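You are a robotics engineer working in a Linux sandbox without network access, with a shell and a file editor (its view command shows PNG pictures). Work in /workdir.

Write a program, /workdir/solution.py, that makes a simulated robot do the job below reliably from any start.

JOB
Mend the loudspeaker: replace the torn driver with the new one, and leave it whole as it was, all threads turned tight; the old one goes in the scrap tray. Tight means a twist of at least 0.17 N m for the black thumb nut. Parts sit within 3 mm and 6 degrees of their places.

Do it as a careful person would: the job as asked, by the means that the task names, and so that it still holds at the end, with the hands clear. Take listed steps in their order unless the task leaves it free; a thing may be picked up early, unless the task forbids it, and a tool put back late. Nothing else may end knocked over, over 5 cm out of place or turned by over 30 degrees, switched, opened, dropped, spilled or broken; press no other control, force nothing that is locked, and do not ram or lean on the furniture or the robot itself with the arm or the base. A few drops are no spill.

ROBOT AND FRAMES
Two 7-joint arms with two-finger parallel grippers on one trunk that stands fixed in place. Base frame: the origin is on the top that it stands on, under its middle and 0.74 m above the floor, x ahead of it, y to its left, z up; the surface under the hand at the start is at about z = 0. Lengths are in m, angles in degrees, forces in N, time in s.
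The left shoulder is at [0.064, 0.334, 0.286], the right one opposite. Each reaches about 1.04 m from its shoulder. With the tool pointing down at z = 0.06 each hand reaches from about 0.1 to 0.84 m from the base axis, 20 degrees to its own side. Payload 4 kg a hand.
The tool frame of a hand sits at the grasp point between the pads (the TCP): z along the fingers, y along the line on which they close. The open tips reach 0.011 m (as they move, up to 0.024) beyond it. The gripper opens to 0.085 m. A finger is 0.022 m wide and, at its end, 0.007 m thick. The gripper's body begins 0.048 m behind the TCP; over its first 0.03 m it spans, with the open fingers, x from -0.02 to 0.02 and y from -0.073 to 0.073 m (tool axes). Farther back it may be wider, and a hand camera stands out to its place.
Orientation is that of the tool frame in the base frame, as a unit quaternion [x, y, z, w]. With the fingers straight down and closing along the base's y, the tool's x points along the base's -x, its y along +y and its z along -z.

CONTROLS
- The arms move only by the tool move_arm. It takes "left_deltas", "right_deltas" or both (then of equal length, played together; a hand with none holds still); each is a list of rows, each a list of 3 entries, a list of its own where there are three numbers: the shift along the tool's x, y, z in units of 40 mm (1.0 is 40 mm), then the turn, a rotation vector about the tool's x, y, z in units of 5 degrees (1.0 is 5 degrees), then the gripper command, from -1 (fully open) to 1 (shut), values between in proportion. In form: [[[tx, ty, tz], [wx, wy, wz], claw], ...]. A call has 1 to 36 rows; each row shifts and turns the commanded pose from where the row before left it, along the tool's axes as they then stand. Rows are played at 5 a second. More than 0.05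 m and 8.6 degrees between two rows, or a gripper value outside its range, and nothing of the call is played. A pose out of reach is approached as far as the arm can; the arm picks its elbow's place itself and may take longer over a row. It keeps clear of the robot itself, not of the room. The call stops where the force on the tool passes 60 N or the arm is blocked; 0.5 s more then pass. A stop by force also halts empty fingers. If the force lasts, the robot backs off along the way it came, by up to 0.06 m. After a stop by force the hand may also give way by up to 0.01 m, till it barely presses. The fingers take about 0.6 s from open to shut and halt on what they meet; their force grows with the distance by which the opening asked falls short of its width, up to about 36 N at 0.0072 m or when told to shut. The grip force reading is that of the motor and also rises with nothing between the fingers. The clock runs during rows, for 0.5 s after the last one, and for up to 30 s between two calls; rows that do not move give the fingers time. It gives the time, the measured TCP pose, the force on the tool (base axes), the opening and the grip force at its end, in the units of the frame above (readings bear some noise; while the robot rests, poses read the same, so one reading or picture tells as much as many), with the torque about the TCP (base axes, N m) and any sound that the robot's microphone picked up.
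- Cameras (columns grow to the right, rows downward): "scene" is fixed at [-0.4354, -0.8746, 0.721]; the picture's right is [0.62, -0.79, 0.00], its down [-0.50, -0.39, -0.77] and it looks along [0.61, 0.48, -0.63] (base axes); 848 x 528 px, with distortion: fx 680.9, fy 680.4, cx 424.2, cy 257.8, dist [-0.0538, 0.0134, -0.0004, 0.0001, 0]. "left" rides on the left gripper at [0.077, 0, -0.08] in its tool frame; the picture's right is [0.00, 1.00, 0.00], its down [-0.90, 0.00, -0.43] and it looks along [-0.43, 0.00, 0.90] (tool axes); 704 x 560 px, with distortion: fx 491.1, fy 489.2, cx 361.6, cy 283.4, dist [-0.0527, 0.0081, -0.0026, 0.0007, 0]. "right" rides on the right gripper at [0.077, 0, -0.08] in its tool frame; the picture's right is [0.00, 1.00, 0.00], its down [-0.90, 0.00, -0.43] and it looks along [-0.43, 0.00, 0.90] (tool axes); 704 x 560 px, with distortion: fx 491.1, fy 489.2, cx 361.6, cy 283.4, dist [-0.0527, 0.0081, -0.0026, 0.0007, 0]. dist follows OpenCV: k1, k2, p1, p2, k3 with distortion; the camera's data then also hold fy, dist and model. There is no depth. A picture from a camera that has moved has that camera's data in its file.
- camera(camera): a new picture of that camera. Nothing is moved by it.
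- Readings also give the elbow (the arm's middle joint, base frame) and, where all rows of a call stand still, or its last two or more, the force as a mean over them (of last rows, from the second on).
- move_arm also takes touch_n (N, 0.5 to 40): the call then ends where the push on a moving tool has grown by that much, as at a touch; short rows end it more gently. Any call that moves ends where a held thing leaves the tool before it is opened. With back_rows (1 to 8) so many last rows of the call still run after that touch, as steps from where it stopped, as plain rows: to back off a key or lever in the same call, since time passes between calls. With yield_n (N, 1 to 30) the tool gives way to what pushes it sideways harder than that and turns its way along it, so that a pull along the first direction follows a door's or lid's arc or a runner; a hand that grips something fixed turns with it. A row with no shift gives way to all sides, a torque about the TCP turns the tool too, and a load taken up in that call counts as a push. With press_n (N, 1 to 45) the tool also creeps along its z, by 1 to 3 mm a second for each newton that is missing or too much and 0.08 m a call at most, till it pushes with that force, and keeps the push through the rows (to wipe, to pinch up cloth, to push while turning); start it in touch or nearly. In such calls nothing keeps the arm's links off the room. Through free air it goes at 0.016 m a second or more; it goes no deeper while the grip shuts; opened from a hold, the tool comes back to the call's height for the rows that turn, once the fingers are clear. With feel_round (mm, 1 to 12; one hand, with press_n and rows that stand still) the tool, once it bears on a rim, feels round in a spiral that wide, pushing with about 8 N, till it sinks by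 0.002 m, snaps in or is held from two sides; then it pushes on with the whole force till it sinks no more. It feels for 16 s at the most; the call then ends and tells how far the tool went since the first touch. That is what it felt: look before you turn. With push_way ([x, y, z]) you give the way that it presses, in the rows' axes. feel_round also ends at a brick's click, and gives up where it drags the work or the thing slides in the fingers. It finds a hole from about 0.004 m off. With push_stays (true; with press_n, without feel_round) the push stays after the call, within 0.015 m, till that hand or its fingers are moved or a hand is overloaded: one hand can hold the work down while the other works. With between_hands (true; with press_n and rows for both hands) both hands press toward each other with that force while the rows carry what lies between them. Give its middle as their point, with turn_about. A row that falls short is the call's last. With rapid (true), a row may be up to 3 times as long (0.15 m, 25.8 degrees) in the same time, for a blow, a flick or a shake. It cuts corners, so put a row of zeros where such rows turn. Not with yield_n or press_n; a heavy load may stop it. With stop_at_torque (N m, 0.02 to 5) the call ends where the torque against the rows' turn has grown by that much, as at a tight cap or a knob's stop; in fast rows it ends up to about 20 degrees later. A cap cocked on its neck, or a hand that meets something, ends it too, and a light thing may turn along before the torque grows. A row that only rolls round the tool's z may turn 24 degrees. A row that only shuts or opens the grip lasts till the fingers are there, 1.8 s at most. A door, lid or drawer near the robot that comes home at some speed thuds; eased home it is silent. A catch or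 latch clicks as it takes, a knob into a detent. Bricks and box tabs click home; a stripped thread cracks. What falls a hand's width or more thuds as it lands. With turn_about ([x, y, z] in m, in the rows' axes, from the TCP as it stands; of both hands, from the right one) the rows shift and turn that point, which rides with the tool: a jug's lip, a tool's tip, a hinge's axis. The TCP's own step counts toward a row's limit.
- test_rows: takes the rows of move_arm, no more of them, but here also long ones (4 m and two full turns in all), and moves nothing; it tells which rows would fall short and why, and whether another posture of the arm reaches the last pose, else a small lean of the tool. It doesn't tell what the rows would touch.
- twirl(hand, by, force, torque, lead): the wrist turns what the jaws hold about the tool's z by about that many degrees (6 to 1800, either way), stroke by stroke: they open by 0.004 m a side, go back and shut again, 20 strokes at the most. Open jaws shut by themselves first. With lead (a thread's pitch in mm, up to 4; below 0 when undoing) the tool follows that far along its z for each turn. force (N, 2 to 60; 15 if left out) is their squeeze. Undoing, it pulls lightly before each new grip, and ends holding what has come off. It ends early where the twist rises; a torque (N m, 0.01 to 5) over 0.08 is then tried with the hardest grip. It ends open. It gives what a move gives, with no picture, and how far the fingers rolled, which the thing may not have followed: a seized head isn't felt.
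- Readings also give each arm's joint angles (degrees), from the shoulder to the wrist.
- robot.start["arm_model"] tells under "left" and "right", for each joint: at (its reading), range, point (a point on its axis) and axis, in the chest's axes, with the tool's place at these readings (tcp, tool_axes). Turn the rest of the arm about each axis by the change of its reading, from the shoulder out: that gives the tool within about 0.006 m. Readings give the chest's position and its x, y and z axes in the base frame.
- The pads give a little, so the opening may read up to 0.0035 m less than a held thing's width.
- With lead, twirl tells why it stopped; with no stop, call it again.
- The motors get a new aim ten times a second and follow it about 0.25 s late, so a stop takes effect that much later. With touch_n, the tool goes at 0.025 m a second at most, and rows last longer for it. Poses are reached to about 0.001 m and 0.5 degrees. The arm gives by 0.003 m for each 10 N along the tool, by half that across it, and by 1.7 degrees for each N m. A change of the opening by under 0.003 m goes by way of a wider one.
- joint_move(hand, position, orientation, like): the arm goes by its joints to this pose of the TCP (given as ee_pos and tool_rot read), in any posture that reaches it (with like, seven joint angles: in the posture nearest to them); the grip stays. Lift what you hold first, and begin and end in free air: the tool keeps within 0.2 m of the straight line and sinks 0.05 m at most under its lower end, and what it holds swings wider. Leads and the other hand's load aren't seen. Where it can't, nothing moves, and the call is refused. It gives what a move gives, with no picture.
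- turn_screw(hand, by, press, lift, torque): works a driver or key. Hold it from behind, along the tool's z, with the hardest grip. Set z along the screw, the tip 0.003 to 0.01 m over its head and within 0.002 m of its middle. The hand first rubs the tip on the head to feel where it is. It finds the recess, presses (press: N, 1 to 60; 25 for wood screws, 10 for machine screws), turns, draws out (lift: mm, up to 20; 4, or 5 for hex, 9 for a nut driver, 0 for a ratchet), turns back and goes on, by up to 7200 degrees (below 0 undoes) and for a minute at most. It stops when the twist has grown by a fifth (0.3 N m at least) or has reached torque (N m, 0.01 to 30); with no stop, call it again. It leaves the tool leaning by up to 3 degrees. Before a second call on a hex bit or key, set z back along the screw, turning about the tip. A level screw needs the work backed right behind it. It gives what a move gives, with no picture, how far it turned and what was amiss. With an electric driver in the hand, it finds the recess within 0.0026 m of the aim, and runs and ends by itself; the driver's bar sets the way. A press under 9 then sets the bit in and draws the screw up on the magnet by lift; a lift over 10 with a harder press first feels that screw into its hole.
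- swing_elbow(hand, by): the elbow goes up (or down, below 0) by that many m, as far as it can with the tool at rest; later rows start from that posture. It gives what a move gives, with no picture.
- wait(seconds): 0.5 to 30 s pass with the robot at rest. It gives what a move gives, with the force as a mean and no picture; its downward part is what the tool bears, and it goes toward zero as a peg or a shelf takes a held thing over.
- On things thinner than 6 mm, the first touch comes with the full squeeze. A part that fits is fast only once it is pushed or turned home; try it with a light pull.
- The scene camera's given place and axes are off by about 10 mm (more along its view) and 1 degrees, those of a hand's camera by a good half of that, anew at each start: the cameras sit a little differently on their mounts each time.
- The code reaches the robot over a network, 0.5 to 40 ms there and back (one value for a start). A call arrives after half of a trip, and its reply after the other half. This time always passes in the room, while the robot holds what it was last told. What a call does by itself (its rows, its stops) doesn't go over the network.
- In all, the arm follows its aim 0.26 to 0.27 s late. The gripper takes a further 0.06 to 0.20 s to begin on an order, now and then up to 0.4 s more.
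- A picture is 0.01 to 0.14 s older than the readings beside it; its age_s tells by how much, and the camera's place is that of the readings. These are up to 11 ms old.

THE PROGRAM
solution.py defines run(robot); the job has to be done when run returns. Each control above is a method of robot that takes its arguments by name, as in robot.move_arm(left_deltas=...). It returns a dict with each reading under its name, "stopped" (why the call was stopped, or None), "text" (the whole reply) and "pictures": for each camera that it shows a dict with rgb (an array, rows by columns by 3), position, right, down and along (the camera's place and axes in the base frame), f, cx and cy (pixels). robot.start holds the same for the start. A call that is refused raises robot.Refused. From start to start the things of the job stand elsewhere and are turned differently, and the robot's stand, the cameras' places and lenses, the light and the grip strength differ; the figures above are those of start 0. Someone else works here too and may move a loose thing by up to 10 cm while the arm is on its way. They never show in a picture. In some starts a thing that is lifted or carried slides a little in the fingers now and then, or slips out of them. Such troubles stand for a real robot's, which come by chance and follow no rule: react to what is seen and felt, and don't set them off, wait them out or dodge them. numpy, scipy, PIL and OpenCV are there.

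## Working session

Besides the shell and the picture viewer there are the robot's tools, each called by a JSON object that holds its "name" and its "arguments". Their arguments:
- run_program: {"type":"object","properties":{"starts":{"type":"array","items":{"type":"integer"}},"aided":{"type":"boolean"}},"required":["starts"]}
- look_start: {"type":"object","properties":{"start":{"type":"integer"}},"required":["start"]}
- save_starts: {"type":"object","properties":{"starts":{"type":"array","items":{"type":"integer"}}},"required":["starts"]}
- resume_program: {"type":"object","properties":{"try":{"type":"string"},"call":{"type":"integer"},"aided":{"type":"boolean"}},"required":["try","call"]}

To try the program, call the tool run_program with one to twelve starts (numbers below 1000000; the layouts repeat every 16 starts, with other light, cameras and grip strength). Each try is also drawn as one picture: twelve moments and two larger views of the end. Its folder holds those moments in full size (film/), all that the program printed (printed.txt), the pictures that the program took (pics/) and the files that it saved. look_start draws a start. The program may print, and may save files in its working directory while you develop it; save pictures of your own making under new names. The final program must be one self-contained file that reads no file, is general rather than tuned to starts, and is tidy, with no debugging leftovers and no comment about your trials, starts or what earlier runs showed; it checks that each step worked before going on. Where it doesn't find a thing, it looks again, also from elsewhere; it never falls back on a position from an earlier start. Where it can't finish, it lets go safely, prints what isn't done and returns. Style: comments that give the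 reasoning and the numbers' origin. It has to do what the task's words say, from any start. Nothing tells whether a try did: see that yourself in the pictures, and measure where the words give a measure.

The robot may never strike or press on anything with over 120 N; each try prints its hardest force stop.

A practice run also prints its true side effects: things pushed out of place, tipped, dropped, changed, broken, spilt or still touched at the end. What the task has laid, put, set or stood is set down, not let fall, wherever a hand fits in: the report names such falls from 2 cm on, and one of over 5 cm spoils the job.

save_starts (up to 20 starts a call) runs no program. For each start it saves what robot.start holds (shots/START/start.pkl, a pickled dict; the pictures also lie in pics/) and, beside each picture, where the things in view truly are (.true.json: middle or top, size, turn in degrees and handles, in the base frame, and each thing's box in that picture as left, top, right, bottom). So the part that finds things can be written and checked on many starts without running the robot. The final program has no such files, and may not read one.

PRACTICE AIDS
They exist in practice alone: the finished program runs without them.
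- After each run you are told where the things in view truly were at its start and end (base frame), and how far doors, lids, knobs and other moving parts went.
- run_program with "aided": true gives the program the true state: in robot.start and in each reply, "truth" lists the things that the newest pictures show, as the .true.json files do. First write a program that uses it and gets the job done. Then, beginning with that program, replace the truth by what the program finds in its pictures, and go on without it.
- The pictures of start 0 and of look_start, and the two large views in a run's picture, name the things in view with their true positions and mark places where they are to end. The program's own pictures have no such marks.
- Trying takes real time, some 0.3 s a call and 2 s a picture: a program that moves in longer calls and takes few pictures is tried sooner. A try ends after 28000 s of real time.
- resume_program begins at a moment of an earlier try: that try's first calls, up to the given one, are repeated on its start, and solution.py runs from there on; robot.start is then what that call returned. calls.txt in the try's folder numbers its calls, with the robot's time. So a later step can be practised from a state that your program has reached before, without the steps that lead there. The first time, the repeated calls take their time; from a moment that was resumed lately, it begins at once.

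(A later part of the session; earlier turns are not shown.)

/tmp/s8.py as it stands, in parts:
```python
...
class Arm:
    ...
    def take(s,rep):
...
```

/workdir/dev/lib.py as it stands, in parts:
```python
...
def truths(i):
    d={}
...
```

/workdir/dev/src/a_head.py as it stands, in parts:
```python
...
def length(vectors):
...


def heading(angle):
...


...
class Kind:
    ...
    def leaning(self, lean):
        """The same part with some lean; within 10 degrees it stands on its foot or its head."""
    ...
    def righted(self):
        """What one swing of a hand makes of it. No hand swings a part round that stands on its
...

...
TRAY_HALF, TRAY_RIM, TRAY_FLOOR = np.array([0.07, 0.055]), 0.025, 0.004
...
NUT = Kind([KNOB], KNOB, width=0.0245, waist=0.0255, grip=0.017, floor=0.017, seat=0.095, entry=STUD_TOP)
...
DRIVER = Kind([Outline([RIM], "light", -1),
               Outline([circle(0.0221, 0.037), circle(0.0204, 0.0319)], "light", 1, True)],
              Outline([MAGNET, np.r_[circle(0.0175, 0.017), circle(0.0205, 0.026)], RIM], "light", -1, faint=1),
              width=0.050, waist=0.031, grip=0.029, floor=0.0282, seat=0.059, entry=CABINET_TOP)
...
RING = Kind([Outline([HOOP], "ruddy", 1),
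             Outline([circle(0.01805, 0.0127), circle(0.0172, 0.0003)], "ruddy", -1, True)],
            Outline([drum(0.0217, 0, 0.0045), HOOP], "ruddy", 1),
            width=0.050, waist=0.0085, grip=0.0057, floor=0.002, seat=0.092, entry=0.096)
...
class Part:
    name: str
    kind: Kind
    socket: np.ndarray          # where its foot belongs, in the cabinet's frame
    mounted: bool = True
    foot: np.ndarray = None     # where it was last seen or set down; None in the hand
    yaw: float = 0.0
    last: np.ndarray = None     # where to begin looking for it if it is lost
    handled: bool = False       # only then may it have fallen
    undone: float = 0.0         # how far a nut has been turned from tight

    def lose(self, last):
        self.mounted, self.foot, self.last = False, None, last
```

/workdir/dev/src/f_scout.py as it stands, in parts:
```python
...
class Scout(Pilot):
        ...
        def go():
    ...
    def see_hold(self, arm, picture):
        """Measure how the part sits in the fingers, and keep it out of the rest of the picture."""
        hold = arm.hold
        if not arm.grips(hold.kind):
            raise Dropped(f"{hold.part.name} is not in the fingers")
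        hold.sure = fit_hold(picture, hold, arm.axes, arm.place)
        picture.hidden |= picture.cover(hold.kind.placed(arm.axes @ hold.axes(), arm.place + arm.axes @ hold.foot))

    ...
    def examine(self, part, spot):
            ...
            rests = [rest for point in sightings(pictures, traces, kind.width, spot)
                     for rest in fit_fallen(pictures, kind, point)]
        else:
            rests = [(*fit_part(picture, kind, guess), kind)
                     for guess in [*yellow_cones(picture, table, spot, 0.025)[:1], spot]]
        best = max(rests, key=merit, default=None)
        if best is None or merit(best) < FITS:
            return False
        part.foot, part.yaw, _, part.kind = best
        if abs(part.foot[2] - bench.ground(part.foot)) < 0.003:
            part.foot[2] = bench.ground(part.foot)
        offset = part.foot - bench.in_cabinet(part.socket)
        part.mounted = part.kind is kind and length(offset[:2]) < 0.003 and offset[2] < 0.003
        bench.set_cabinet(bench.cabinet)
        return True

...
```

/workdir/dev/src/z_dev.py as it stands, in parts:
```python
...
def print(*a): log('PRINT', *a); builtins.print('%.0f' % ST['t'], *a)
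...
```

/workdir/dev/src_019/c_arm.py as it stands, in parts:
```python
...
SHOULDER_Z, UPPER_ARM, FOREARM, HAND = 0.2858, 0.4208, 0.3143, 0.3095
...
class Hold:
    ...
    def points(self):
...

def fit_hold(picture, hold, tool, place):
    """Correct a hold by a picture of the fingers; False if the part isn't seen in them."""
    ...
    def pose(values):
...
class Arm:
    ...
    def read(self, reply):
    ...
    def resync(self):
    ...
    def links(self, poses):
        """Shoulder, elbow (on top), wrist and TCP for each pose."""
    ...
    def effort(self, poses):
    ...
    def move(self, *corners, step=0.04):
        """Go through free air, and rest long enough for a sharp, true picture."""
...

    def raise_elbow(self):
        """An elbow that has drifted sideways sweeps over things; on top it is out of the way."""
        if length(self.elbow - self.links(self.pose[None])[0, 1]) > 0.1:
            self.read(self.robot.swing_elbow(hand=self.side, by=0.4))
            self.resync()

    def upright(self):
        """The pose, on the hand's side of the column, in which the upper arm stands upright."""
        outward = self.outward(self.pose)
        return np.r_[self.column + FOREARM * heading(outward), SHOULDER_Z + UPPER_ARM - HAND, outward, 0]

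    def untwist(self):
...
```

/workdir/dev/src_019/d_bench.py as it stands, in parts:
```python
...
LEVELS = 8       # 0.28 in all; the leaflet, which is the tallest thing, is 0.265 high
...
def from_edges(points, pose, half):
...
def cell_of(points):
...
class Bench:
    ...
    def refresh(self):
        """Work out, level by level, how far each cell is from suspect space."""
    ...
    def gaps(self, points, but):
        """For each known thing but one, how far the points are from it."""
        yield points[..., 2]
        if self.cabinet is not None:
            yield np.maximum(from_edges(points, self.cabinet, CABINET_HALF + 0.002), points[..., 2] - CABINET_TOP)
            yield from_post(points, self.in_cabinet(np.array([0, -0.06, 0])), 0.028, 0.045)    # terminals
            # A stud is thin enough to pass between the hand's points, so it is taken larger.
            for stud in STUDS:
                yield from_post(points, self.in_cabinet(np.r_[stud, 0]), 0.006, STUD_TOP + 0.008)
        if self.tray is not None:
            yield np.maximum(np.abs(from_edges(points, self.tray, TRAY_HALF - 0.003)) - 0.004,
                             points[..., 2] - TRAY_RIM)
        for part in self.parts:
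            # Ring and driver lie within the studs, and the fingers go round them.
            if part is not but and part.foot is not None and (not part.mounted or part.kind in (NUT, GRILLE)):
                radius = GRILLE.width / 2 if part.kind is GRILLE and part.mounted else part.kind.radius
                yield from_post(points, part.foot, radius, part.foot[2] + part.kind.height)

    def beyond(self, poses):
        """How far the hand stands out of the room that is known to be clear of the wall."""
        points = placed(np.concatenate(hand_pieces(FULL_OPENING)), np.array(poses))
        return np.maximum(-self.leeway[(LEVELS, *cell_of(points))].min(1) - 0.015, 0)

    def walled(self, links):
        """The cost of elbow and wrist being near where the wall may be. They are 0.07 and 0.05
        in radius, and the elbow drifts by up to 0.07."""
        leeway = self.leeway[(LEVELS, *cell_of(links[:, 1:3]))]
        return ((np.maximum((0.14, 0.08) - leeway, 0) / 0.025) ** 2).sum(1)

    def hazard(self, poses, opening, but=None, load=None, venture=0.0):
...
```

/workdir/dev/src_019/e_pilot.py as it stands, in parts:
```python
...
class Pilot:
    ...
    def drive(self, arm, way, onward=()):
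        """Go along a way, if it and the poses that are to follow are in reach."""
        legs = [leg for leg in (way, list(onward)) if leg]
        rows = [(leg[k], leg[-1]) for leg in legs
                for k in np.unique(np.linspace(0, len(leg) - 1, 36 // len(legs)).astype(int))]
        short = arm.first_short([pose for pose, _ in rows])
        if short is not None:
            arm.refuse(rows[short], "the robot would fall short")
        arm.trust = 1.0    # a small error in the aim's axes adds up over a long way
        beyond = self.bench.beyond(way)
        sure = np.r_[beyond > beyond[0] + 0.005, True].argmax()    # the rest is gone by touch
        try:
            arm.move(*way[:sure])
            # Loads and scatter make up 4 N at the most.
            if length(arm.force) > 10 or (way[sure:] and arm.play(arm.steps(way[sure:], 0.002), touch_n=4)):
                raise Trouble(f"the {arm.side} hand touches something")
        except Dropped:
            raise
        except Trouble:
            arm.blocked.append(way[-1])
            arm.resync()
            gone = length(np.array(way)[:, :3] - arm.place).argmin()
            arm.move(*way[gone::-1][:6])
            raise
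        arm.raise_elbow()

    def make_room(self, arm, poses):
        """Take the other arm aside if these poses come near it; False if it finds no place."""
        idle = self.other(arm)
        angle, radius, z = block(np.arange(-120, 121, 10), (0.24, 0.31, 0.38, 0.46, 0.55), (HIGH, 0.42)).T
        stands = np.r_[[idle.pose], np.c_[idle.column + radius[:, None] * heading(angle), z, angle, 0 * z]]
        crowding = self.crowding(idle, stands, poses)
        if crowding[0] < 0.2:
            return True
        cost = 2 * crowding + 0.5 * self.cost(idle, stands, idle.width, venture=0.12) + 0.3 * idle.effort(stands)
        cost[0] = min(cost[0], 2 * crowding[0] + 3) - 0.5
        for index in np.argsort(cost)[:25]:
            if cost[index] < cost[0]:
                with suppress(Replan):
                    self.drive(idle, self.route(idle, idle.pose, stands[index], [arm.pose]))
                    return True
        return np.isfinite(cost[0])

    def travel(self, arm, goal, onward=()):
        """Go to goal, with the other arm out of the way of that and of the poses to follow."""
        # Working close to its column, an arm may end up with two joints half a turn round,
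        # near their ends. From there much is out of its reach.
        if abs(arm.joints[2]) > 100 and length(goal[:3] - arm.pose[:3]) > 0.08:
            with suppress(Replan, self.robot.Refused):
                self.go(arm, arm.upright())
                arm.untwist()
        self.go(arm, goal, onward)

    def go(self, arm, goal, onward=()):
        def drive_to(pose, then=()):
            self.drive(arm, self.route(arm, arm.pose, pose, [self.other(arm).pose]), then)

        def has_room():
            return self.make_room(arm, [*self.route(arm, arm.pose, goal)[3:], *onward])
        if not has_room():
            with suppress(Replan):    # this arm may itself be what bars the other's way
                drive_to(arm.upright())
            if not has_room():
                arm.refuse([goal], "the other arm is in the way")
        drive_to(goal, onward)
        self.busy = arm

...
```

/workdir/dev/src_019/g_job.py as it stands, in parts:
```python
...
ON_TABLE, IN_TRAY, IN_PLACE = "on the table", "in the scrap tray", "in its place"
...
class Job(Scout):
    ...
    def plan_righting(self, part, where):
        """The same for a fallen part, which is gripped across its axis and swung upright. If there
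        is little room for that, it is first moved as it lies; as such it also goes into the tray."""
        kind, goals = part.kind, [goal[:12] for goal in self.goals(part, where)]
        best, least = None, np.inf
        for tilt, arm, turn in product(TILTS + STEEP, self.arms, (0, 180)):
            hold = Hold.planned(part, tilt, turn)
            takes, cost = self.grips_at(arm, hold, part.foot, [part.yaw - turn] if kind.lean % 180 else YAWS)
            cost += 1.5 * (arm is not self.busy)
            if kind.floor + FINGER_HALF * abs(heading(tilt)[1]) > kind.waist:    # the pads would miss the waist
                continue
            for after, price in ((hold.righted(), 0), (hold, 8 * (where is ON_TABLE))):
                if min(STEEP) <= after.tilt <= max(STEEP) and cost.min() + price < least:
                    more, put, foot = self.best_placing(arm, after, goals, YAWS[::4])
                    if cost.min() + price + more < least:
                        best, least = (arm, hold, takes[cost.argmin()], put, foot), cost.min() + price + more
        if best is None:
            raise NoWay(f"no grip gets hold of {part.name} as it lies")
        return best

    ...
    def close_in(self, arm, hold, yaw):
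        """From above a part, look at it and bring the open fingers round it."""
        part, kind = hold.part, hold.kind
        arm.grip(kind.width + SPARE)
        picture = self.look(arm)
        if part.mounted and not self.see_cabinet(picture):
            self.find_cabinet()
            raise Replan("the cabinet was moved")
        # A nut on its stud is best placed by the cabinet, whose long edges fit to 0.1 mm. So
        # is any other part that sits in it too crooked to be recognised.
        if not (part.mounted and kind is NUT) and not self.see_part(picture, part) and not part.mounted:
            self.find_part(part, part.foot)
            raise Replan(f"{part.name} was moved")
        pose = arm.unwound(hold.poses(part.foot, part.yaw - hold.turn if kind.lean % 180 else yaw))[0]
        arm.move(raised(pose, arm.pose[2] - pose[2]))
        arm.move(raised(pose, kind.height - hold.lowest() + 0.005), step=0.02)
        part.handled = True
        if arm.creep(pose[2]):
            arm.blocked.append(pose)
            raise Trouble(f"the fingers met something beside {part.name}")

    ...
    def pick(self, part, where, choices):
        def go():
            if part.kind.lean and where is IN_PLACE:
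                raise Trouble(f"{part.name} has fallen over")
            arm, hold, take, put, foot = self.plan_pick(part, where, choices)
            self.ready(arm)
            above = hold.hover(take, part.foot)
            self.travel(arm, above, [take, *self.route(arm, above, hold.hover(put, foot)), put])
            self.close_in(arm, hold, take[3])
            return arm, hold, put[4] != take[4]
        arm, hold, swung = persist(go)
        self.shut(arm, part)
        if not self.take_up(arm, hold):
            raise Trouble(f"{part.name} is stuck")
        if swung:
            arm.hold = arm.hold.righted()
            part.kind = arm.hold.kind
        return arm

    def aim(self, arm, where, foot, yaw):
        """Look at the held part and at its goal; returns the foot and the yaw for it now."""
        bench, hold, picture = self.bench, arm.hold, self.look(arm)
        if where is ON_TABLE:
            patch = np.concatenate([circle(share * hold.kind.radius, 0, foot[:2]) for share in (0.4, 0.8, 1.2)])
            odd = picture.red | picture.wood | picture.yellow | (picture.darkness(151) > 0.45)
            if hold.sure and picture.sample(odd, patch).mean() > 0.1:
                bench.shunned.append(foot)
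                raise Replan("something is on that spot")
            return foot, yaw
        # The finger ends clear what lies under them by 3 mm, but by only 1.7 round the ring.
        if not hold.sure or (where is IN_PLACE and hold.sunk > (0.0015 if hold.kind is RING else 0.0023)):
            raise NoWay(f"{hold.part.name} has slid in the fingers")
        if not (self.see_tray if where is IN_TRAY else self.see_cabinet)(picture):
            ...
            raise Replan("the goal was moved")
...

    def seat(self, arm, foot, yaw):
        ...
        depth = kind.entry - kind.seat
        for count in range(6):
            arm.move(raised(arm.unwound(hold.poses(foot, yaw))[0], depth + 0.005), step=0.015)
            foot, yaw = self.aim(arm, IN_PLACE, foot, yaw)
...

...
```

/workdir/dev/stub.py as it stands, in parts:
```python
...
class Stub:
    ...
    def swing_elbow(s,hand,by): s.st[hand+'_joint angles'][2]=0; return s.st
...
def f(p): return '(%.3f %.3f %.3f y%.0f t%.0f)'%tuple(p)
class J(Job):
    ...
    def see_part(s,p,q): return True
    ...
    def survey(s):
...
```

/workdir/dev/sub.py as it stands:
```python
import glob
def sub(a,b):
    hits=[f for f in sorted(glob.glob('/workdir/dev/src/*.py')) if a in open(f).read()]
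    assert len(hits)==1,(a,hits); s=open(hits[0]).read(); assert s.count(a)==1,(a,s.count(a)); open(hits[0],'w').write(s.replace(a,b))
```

```bash
cd /workdir; python3 - <<'E'
exec(open('dev/sub.py').read())
# A
sub('''    undone: float = 0.0         # how far a nut has been turned from tight

    def lose(self, last):
        self.mounted, self.foot, self.last = False, None, last
''','''    examined: bool = False      # whether foot is what three close views have just agreed on
    shifts: int = 0             # how often it has been moved as it lies, and not stood up
    undone: float = 0.0         # how far a nut has been turned from tight

    def lose(self, last):
        self.mounted, self.examined, self.foot, self.last = False, False, None, last
''')
sub('''        part.foot, part.yaw, _, part.kind = best
''','''        (part.foot, part.yaw, _, part.kind), part.examined = best, part.handled
''')
sub('''        # is any other part that sits in it too crooked to be recognised.
        if not (part.mounted and kind is NUT) and not self.see_part(picture, part) and not part.mounted:
''','''        # is any other part that sits in it too crooked to be recognised. A fallen part may be
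        # hidden from here.
        if not (part.mounted and kind is NUT or self.see_part(picture, part) or part.mounted or part.examined):
''')
# B
sub("(hold, 8 * (where is ON_TABLE))):","(hold, (8 + 30 * part.shifts) * (where is ON_TABLE))):")
sub('''        if swung:
            arm.hold = arm.hold.righted()
''','''        part.shifts = part.shifts + 1 if part.kind.lean and not swung else 0
        if swung:
            arm.hold = arm.hold.righted()
''')
# C
sub("        hold.sure = fit_hold(picture, hold, arm.axes, arm.place)\n","        hold.sure = not hold.kind.lean and fit_hold(picture, hold, arm.axes, arm.place)\n")
sub("if not hold.sure or (where is IN_PLACE and hold.sunk > (0.0015 if hold.kind is RING else 0.0023)):","if where is IN_PLACE and (not hold.sure or hold.sunk > (0.0015 if hold.kind is RING else 0.0023)):")
# E
sub('''            yield np.maximum(np.abs(from_edges(points, self.tray, TRAY_HALF - 0.003)) - 0.004,
                             points[..., 2] - TRAY_RIM)
''','''            # Its wall is taken thicker outwards, or fingers might pinch it with what lies inside.
            yield np.maximum(np.abs(from_edges(points, self.tray, TRAY_HALF - 0.0015)) - 0.0055,
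                             points[..., 2] - TRAY_RIM)
''')
# D
sub('''    def raise_elbow(self):
        """An elbow that has drifted sideways sweeps over things; on top it is out of the way."""
        if length(self.elbow - self.links(self.pose[None])[0, 1]) > 0.1:
            self.read(self.robot.swing_elbow(hand=self.side, by=0.4))
            self.resync()

    def upright(self):
        """The pose, on the hand's side of the column, in which the upper arm stands upright."""
        outward = self.outward(self.pose)
        return np.r_[self.column + FOREARM * heading(outward), SHOULDER_Z + UPPER_ARM - HAND, outward, 0]
''','''    def raise_elbow(self, drift):
        """An elbow that has drifted sideways sweeps over things; on top it is out of the way."""
        if length(self.elbow - self.links(self.pose[None])[0, 1]) > drift:
            self.read(self.robot.swing_elbow(hand=self.side, by=0.4))
            self.resync()

    def standing(self, radius, angle, z):
        """Poses with the hand upright and the wrist unrolled, by their place round the column."""
        radius, angle, z = np.broadcast_arrays(radius, angle, z)
        return np.c_[self.column + radius[:, None] * heading(angle), z, angle, 0 * z]
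''')
sub('''        try:
            arm.move(*way[:sure])
''','''        # The arm picks its elbow's place itself. Where a wall may be near, it is watched closely.
        stage = 10 if self.bench.room(arm.links(np.array(way))[:, 1]).min() < 0.25 else sure
        try:
            for first in range(0, sure, stage):
                arm.move(*way[:sure][first:first + stage])
                arm.raise_elbow(0.04 if self.bench.room(arm.elbow) < 0.15 else 0.1)
''')
sub('''            arm.resync()
            gone = length(np.array(way)[:, :3] - arm.place).argmin()
            arm.move(*way[gone::-1][:6])
            raise
        arm.raise_elbow()
''','''            arm.resync()
            arm.raise_elbow(0.04)
            gone = length(np.array(way)[:, :3] - arm.place).argmin()
            arm.move(*way[gone::-1][:6])
            raise
''')
sub('''        stands = np.r_[[idle.pose], np.c_[idle.column + radius[:, None] * heading(angle), z, angle, 0 * z]]
''','''        stands = np.r_[[idle.pose], idle.standing(radius, angle, z)]
''')
sub('''        cost = 2 * crowding + 0.5 * self.cost(idle, stands, idle.width, venture=0.12) + 0.3 * idle.effort(stands)
''','''        cost = self.cost(idle, stands, idle.width, venture=0 if idle.blocked else 0.12)
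        cost = 0.5 * cost + 2 * crowding + 0.3 * idle.effort(stands)
''')
sub('''    def travel(self, arm, goal, onward=()):
''','''    def folded(self, arm):
        """A pose close by in which the upper arm stands upright."""
        poses = arm.standing(FOREARM, arm.outward(arm.pose) + np.arange(-60, 61, 15), SHOULDER_Z + UPPER_ARM - HAND)
        return poses[(self.cost(arm, poses, arm.width, venture=0.12) + arm.effort(poses)).argmin()]

    def travel(self, arm, goal, onward=()):
''')
sub("self.go(arm, arm.upright())","self.go(arm, self.folded(arm))")
sub("drive_to(arm.upright())","drive_to(self.folded(arm))")
sub('''    def beyond(self, poses):
''','''    def room(self, points):
        """How far points are from where the wall may be."""
        return self.leeway[LEVELS][cell_of(points)]

    def beyond(self, poses):
''')
sub("np.maximum(-self.leeway[(LEVELS, *cell_of(points))].min(1) - 0.015, 0)","np.maximum(-self.room(points).min(1) - 0.015, 0)")
sub('''        leeway = self.leeway[(LEVELS, *cell_of(links[:, 1:3]))]
        return ((np.maximum((0.14, 0.08) - leeway, 0) / 0.025) ** 2).sum(1)
''','''        return ((np.maximum((0.14, 0.08) - self.room(links[:, 1:3]), 0) / 0.025) ** 2).sum(1)
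''')
sub("for count in range(6):\n            for arm in self.arms:","for count in range(8):\n            for arm in self.arms:")
E
cat > /tmp/t4.py <<'E'
import sys; sys.argv=['x','0']
exec(open('/workdir/dev/stub.py').read())
for i,pos in ((9,(0.22,-0.08)),(9,(0.3,-0.5)),(12,(0.2216,-0.3548)),(2,(0.1786,-0.4638))):
  for kind,lean,yaw in ((NUT,180,0),(NUT,80,21),(NUT,80,111),(DRIVER,73,55),(DRIVER,73,-178),(DRIVER,180,0)):
    r=Stub(i); j=J(r); r.job=j; j.T=truths(i); j.layout=i; j.normal=45; j.survey(); b=j.bench
    p=b.nuts[0] if kind is NUT else b.new; p.lose(None); p.kind=kind.leaning(lean); p.foot=np.r_[pos,0]; p.yaw=yaw; b.refresh(); o=[]
    for p.shifts in (0,1):
        try: t=time.time(); arm,h,take,put,foot=j.plan_righting(p,ON_TABLE); o.append(f'{arm.side} t{take[4]:.0f} -> {f(put)} {time.time()-t:.0f}s')
        except NoWay as e: o.append('none')
    print(i,pos,'nut' if kind is NUT else 'drv',lean,yaw,o)
E
python3 /tmp/t4.py
```

```text
9 (0.22, -0.08) nut 180 0 ['right t-12 -> (0.397 -0.542 0.027 y-80 t53) 3s', 'right t-12 -> (0.397 -0.542 0.027 y-80 t53) 2s']
9 (0.22, -0.08) nut 80 21 ['right t6 -> (0.362 -0.558 0.031 y-140 t6) 3s', 'right t-18 -> (0.397 -0.545 0.036 y-80 t62) 2s']
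9 (0.22, -0.08) nut 80 111 ['right t-42 -> (0.362 -0.549 0.043 y-100 t38) 2s', 'right t-42 -> (0.362 -0.549 0.043 y-100 t38) 2s']
9 (0.22, -0.08) drv 73 55 ['right t-36 -> (0.381 -0.573 0.046 y-100 t37) 1s', 'right t-36 -> (0.381 -0.573 0.046 y-100 t37) 1s']
9 (0.22, -0.08) drv 73 -178 ['left t30 -> (0.238 0.071 0.044 y-100 t-43) 2s', 'left t30 -> (0.238 0.071 0.044 y-100 t-43) 2s']
9 (0.22, -0.08) drv 180 0 ['right t-18 -> (0.418 -0.566 0.038 y-80 t47) 3s', 'right t-18 -> (0.418 -0.566 0.038 y-80 t47) 2s']
9 (0.3, -0.5) nut 180 0 ['right t-12 -> (0.219 -0.075 0.027 y100 t-12) 1s', 'right t-12 -> (0.243 0.022 0.027 y100 t53) 1s']
9 (0.3, -0.5) nut 80 21 ['right t-36 -> (0.382 -0.548 0.041 y-100 t44) 1s', 'right t-36 -> (0.382 -0.548 0.041 y-100 t44) 1s']
9 (0.3, -0.5) nut 80 111 ['none', 'none']
9 (0.3, -0.5) drv 73 55 ['right t36 -> (0.204 -0.094 0.046 y60 t-37) 2s', 'right t36 -> (0.204 -0.094 0.046 y60 t-37) 2s']
9 (0.3, -0.5) drv 73 -178 ['right t-6 -> (0.419 -0.582 0.040 y-120 t-6) 1s', 'right t-6 -> (0.419 -0.582 0.040 y-120 t-6) 1s']
9 (0.3, -0.5) drv 180 0 ['right t-18 -> (0.418 -0.566 0.038 y-80 t47) 1s', 'right t-18 -> (0.418 -0.566 0.038 y-80 t47) 1s']
12 (0.2216, -0.3548) nut 180 0 ['left t0 -> (0.120 -0.160 0.026 y0 t0) 1s', 'left t0 -> (-0.040 -0.180 0.022 y-180 t65) 1s']
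12 (0.2216, -0.3548) nut 80 21 ['none', 'none']
12 (0.2216, -0.3548) nut 80 111 ['right t-30 -> (0.514 -0.350 0.028 y-120 t-30) 1s', 'right t-30 -> (0.514 -0.350 0.028 y-120 t-30) 1s']
12 (0.2216, -0.3548) drv 73 55 ['left t0 -> (0.100 -0.160 0.040 y-160 t0) 0s', 'left t0 -> (0.100 -0.160 0.040 y-160 t0) 0s']
12 (0.2216, -0.3548) drv 73 -178 ['none', 'none']
12 (0.2216, -0.3548) drv 180 0 ['left t0 -> (0.100 -0.160 0.023 y-40 t0) 1s', 'left t0 -> (0.045 -0.155 0.032 y-20 t65) 1s']
2 (0.1786, -0.4638) nut 180 0 ['none', 'none']
2 (0.1786, -0.4638) nut 80 21 ['none', 'none']
2 (0.1786, -0.4638) nut 80 111 ['none', 'none']
2 (0.1786, -0.4638) drv 73 55 ['right t54 -> (0.221 -0.018 0.048 y60 t-19) 1s', 'right t54 -> (0.221 -0.018 0.048 y60 t-19) 1s']
2 (0.1786, -0.4638) drv 73 -178 ['right t-24 -> (0.212 0.103 0.038 y160 t-24) 1s', 'right t-24 -> (0.212 0.103 0.038 y160 t-24) 1s']
2 (0.1786, -0.4638) drv 180 0 ['right t-18 -> (0.222 0.086 0.038 y100 t47) 1s', 'right t-18 -> (0.222 0.086 0.038 y100 t47) 1s']
```

```bash
cd /workdir; for f in runs/*/log.txt; do grep -B3 'left the tool' $f | grep -e 'left the tool' -e creep -e see_hold | sed "s|^|$(echo $f | cut -c6-17) |; s/  */ /g; s/; the commanded pose is now the measured one//" | cut -c1-170; done
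```

```text
008_start14/ lift t421 [ 223.3 -240.3 131.2] yaw -43.4 f [-1. 1.4 -0.6] tz 0.01 w 0.0 28.2 q3 6 stopped in row 10 (left hand): the held thing left the tool; the commanded
008_start62/ lift t433 [ 224.9 -241.9 127.1] yaw -43.3 f [-1.6 0.6 0.1] tz -0.01 w 0.0002 34.1 q3 -2 stopped in row 6 (left hand): the held thing left the tool; the comma
010_start14/ turn 5 t954 [ 290.4 -282.4 108.9] yaw 48.7 f [ 0.1 -0.2 2.7] tz 0.01 w 0.0003 27.9 q3 14 stopped in row 2 (left hand): the held thing left the tool; the comm
010_start14/ s allow a turn about the tool's z of: [310.0, -70.0] | chest position: [0.0001, 0.0001, 0.2858] | chest axes: [[1.0, 0.0, 0.0], [0.0, 1.0, 0.0], [0.0, 0.0, 1
010_start14/ held t956 [ 290.3 -282.8 108.9] yaw 48.5 f [ 0.6 -0.1 0.6] tz 0.01 w 0.0003 27.3 q3 14 stopped in row 3 (left hand): the held thing left the tool; the comman
017_start121 650.3 creep False to 139.7 at (200.8 -259.5 138.1 y75.0 t0.2) f [ 1.6 1.6 -0.6]
017_start121 652.3 creep False to 146.7 at (200.1 -259.7 146.1 y75.0 t0.1) f [0.1 0.6 0.1]
017_start121 654.1 see_hold nut 2 [0.97 1. ] foot-plan [-1.4 -0.1 -1.2] dtilt -0.0 w 0.0249 | err [-0.3 -0.4 -0.2] yaw 70.0 tilt 0
017_start121 665.1 STOP stopped in row 12 (left hand): the held thing left the tool [0.2197, -0.0799, 0.071] [-0.6, 0.2, 0.3] 0.0
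017_start138 1660.3 STOP stopped in row 7 (left hand): the held thing left the tool [0.4342, 0.0116, 0.2108] [0.3, -1.4, 0.7] 0.0368
017_start143 1871.4 STOP stopped in row 4 (left hand): the held thing left the tool [0.2312, -0.2074, 0.1368] [-1.4, 1.5, 0.9] 0.0002
018_start15/ 170.4 creep False to 49.3 at (376.9 -646.4 49.6 y35.0 t-6.2) f [ 0.1 -1.3 -0.2]
018_start15/ 174.1 see_hold the new driver True [0.99 1. ] sunk 0.0 foot-plan [-1.7 0.2 0.5] dtilt 0.3 w 0.0496 | err [-1. -0.7 0.2] yaw 60.0 tilt 0
018_start15/ 176.5 STOP stopped in row 8 (right hand): the held thing left the tool [0.3776, -0.6449, 0.2592] [1.6, 0.1, -0.3] 0.0002
018_start2/l 1685.0 STOP stopped in row 7 (left hand): the held thing left the tool [0.4808, -0.0754, 0.2786] [0.7, 0.3, -0.2] 0.0351
018_start2/l 1906.3 STOP stopped in row 12 (left hand): the held thing left the tool [0.3588, -0.2526, 0.3033] [-0.9, -1.1, 0.9] 0.029
019_start15/ 4046.7 creep False to 28.8 at (250.4 -31.7 29.8 y41.6 t-30.1) f [ 0.7 -0.3 0.9]
019_start15/ 4050.3 STOP stopped in row 7 (left hand): the held thing left the tool [0.2519, -0.0307, 0.0646] [0.1, 0.3, -1.2] 0.0002
019_start9/l 404.8 creep False to 50.1 at (316.3 -157.9 51.2 y-145.1 t-11.7) f [-0.1 0.5 0.3]
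019_start9/l 408.5 see_hold the new driver True [1.00] sunk 0.0 foot-plan [-0. -0.2 1. ] dtilt 0.9 w 0.0487 | err [ 0.4 0.1 -0.2] yaw -38.0 tilt 0
019_start9/l 413.6 STOP stopped in row 20 (left hand): the held thing left the tool [0.2132, -0.0271, 0.2011] [0.4, -0.9, 0.1] 0.0
019_start9/l 1417.9 creep False to 31.4 at (241.9 -74.3 32.8 y-159.3 t-0.1) f [0.3 0.2 0.1]
019_start9/l 1421.2 STOP stopped in row 7 (left hand): the held thing left the tool [0.2412, -0.0736, 0.0678] [-0.1, 0.1, -0.4] 0.0002
019_start9/l 2611.7 creep False to 26.2 at (220.0 -78.2 26.2 y-70.0 t0.1) f [-1. 0.1 0.2]
019_start9/l 2614.8 see_hold nut 1 True [1.00] sunk 0.9 foot-plan [ 1.7 -0.2 -0.9] dtilt 0.6 w 0.0248 | err [0.8 0.2 0.5] yaw 118.0 tilt 180
019_start9/l 2617.5 STOP stopped in row 9 (left hand): the held thing left the tool [0.2182, -0.0777, 0.0653] [0.7, 0.0, 0.4] 0.0
```

```bash
cd /workdir; ls dev dev/src; wc dev/src/*; cat dev/build.sh; cat dev/src/a_head.py
```

```text
dev:
base.py
build.sh
c1.py
e1.py
e2.py
e3.py
e4.py
e5.py
e6.py
e7.py
e8.py
exa.py
fix14L.npy
holdfit.py
holds.py
kin0.py
lg.sh
lib.py
lik.py
mapv.py
mont.py
p1.py
p2.py
p3.py
p4.py
pk.py
replay.py
shw.py
src
src_017
src_018
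src_019
stub.py
sub.py
v0.py
v1.py

dev/src:
a_head.py
b_vision.py
c_arm.py
d_bench.py
e_pilot.py
f_scout.py
g_job.py
z_dev.py
   199   1210   8730 dev/src/a_head.py
   392   2721  21210 dev/src/b_vision.py
   362   2419  19064 dev/src/c_arm.py
   212   1484  12008 dev/src/d_bench.py
   163   1020   8680 dev/src/e_pilot.py
   305   1937  16942 dev/src/f_scout.py
   492   2882  24444 dev/src/g_job.py
   134   1178   9879 dev/src/z_dev.py
  2259  14851 120957 total
#!/bin/sh
# build.sh 'DEV=dict(...)' [extra file]
cd /workdir; cat dev/src/[a-z]_*.py $2 > solution.py; echo "$1" >> solution.py; python3 -m py_compile solution.py
"""Mend the loudspeaker: swap its torn driver for the new one.

From the bottom up it is made of cabinet, driver, spacer ring, grille and three thumb nuts.
The nuts, the grille and the ring are parked on the table, the torn driver goes into the scrap
tray, and all is put together again round the new driver.

Lengths are in m and angles in degrees, in the robot's base frame. A tool pose is the row
(x, y, z, yaw, tilt), see down(). The parts' sizes were measured in close-up pictures.
"""
import re
from contextlib import suppress
from dataclasses import dataclass, replace
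from functools import cached_property, partial
from itertools import islice, product

import cv2
import numpy as np
from scipy import ndimage
from scipy.optimize import least_squares
from scipy.spatial import cKDTree
from scipy.spatial.transform import Rotation

UP = np.array([0.0, 0.0, 1.0])


class Trouble(Exception):
    """A step did not work; the text says what was seen or felt."""


class Dropped(Trouble):
    """The fingers no longer hold their part."""


class Replan(Trouble):
    """Nothing is amiss, but the plan no longer fits and has to be made anew."""


class NoWay(Trouble):
    """No pose is left that would do."""


# ---------------------------------------------------------------- geometry

def wrap(angle, period=360):
    return (angle + period / 2) % period - period / 2


def length(vectors):
    return np.linalg.norm(vectors, axis=-1)


def heading(angle):
    return np.stack([np.cos(np.radians(angle)), np.sin(np.radians(angle))], -1)


def bearing(vectors):
    return np.degrees(np.arctan2(vectors[..., 1], vectors[..., 0]))


def spin(yaw):
    return Rotation.from_euler("z", yaw, degrees=True).as_matrix()


def down(yaw, tilt=0.0):
    """Axes of a tool that points down with its camera towards yaw, tilted about the line on
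    which the fingers close. Tilted so, the pads still lie flat on an upright round part."""
    angles = np.stack(np.broadcast_arrays(yaw, 180.0, tilt), -1)
    return Rotation.from_euler("ZXY", angles, degrees=True).as_matrix()


def circle(radius, z, at=(0, 0), count=48):
    return np.c_[np.add(at, radius * heading(np.arange(count) * 360 / count)), np.full(count, z)]


def drum(radius, low, high, at=(0, 0)):
    return np.r_[circle(radius, low, at), circle(radius, high, at)]


def block(xs, ys, zs):
    return np.stack(np.meshgrid(xs, ys, zs, indexing="ij"), -1).reshape(-1, 3)


def rounded_box(half, height, radius):
    steps = np.linspace(0, 90, 4)
    corner = np.array([[*np.cos(np.radians(v)) * heading(u), np.sin(np.radians(v))]
                       for u in steps for v in steps])
    corner = corner * radius + np.array([half, half, height / 2]) - radius
    return np.concatenate([corner * s for s in block(*[(-1, 1)] * 3)]) + UP * height / 2


# ---------------------------------------------------------------- the things of the job

@dataclass(eq=False)
class Outline:
    """An edge that a thing shows: the rim of the union of some convex pieces, or (window) of
    what is seen through all of them. The picture's layer is higher inside if sign is 1,
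    lower if it is -1, and either if it is 0."""
    pieces: list
    layer: str
    sign: int
    window: bool = False
    faint: int = 0    # so many of the first pieces hide the others' edge, but show none


@dataclass(eq=False)
class Kind:
    """A sort of part in one way of resting, in a frame with z up at its foot, which is the
    point of the ground under its waist."""
    outlines: list      # what it shows from above
    body: Outline       # all of it, as it shows from any side
    width: float        # of its waist, which is where it is gripped
    waist: float        # height of the waist's middle
    grip: float         # how high above its foot the finger ends grip it
    floor: float        # how low a tilted finger's corner may come there
    seat: float         # height of its foot in the loudspeaker
    entry: float        # height of its foot where it first could catch on the way in
    lean: float = 0.0   # of its axis towards x, if it has fallen over
    upright: object = None

    def __post_init__(self):
        points = np.concatenate(self.body.pieces)
        self.radius, self.height = length(points[:, :2]).max(), points[:, 2].max()
        self.upright = self.upright or self

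    def leaning(self, lean):
        """The same part with some lean; within 10 degrees it stands on its foot or its head."""
        kind, lean = self.upright, 180 if lean > 170 else lean
        if lean < 10:
            return kind
        axes = Rotation.from_euler("y", lean, degrees=True).as_matrix()
        pieces = [(piece - UP * kind.waist) @ axes.T for piece in kind.body.pieces]
        waist = -np.concatenate(pieces)[:, 2].min()
        body = replace(kind.body, pieces=[piece + UP * waist for piece in pieces])
        return replace(kind, outlines=[body], body=body, waist=waist,
                       grip=max(waist - 0.005, 0.003), floor=0.002, lean=lean)

    def righted(self):
        """What one swing of a hand makes of it. No hand swings a part round that stands on its
        head, but let go at a lean of 115 it comes to lie on its side."""
        return self.leaning(0 if self.lean < 95 else max(self.lean - 65, 80))

    def placed(self, axes, foot):
        return [piece @ axes.T + foot for piece in self.body.pieces]


CABINET_HALF, CABINET_TOP, STUD_TOP = 0.0651, 0.085, 0.102
STUDS = 0.044 * heading(np.array([90, 210, 330]))    # the terminals face the cabinet's -y
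BOX = Outline([rounded_box(CABINET_HALF, CABINET_TOP, 0.0042)], "wood", 1)
TERMINALS = block((-0.03, 0.03), (-0.065, -0.085), (0.005, 0.045))
TRAY_HALF, TRAY_RIM, TRAY_FLOOR = np.array([0.07, 0.055]), 0.025, 0.004
TRAY = Outline([np.concatenate([circle(0.010, z, (TRAY_HALF - inset) * s[:2], 16)
                                for z, inset in ((0, 0.015), (TRAY_RIM, 0.010))
                                for s in block((-1, 1), (-1, 1), 0)])], "red", 1)

# The nut's seat is where it rests on the start of its thread; six turns of 1 mm take it home.
# The finger ends grip it 3 mm above the grille's top, over which they sweep as it turns.
NUT_TURNS, PITCH = 6, 0.001
KNOB = Outline([np.r_[circle(0.0081, 0), drum(0.0085, 0.0004, 0.021)], drum(0.0123, 0.021, 0.030)], "light", -1)
NUT = Kind([KNOB], KNOB, width=0.0245, waist=0.0255, grip=0.017, floor=0.017, seat=0.095, entry=STUD_TOP)
# A driver hangs in the cabinet's hole by its rim, which begins 26 mm above its foot.
RIM = np.r_[drum(0.0248, 0.026, 0.0362), circle(0.024, 0.037)]
MAGNET = drum(0.0168, 0, 0.017)    # it mirrors the table
DRIVER = Kind([Outline([RIM], "light", -1),
               Outline([circle(0.0221, 0.037), circle(0.0204, 0.0319)], "light", 1, True)],
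              Outline([MAGNET, np.r_[circle(0.0175, 0.017), circle(0.0205, 0.026)], RIM], "light", -1, faint=1),
              width=0.050, waist=0.031, grip=0.029, floor=0.0282, seat=0.059, entry=CABINET_TOP)
# The ring's lowest 4 mm sit inside the driver's rim: fingers that went lower would take both.
HOOP = np.r_[drum(0.02485, 0.0045, 0.0124), circle(0.02425, 0.013)]
RING = Kind([Outline([HOOP], "ruddy", 1),
             Outline([circle(0.01805, 0.0127), circle(0.0172, 0.0003)], "ruddy", -1, True)],
            Outline([drum(0.0217, 0, 0.0045), HOOP], "ruddy", 1),
            width=0.050, waist=0.0085, grip=0.0057, floor=0.002, seat=0.092, entry=0.096)
# The grille is a cup with three lugs and, on its top, 61 holes in rings of 1, 6, 12, 18, 24.
LUGS = Outline([drum(0.009, 0, 0.004, s) for s in STUDS]
               + [drum(0.033, 0, 0.004), drum(0.0288, 0, 0.024)], "light", 0)
GRILLE = Kind([LUGS], LUGS, width=0.0578, waist=0.014, grip=0.007, floor=0.0062, seat=CABINET_TOP, entry=STUD_TOP)
DOT_STEP = 0.00504
DOTS = np.concatenate([circle(DOT_STEP * k, GRILLE.height, count=max(1, 6 * k))
                       for k in range(5)]) @ spin(90).T


@dataclass(eq=False)
class Part:
    name: str
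    kind: Kind
    socket: np.ndarray          # where its foot belongs, in the cabinet's frame
    mounted: bool = True
    foot: np.ndarray = None     # where it was last seen or set down; None in the hand
    yaw: float = 0.0
    last: np.ndarray = None     # where to begin looking for it if it is lost
    handled: bool = False       # only then may it have fallen
    examined: bool = False      # whether foot is what three close views have just agreed on
    shifts: int = 0             # how often it has been moved as it lies, and not stood up
    undone: float = 0.0         # how far a nut has been turned from tight

    def lose(self, last):
        self.mounted, self.examined, self.foot, self.last = False, False, None, last
```

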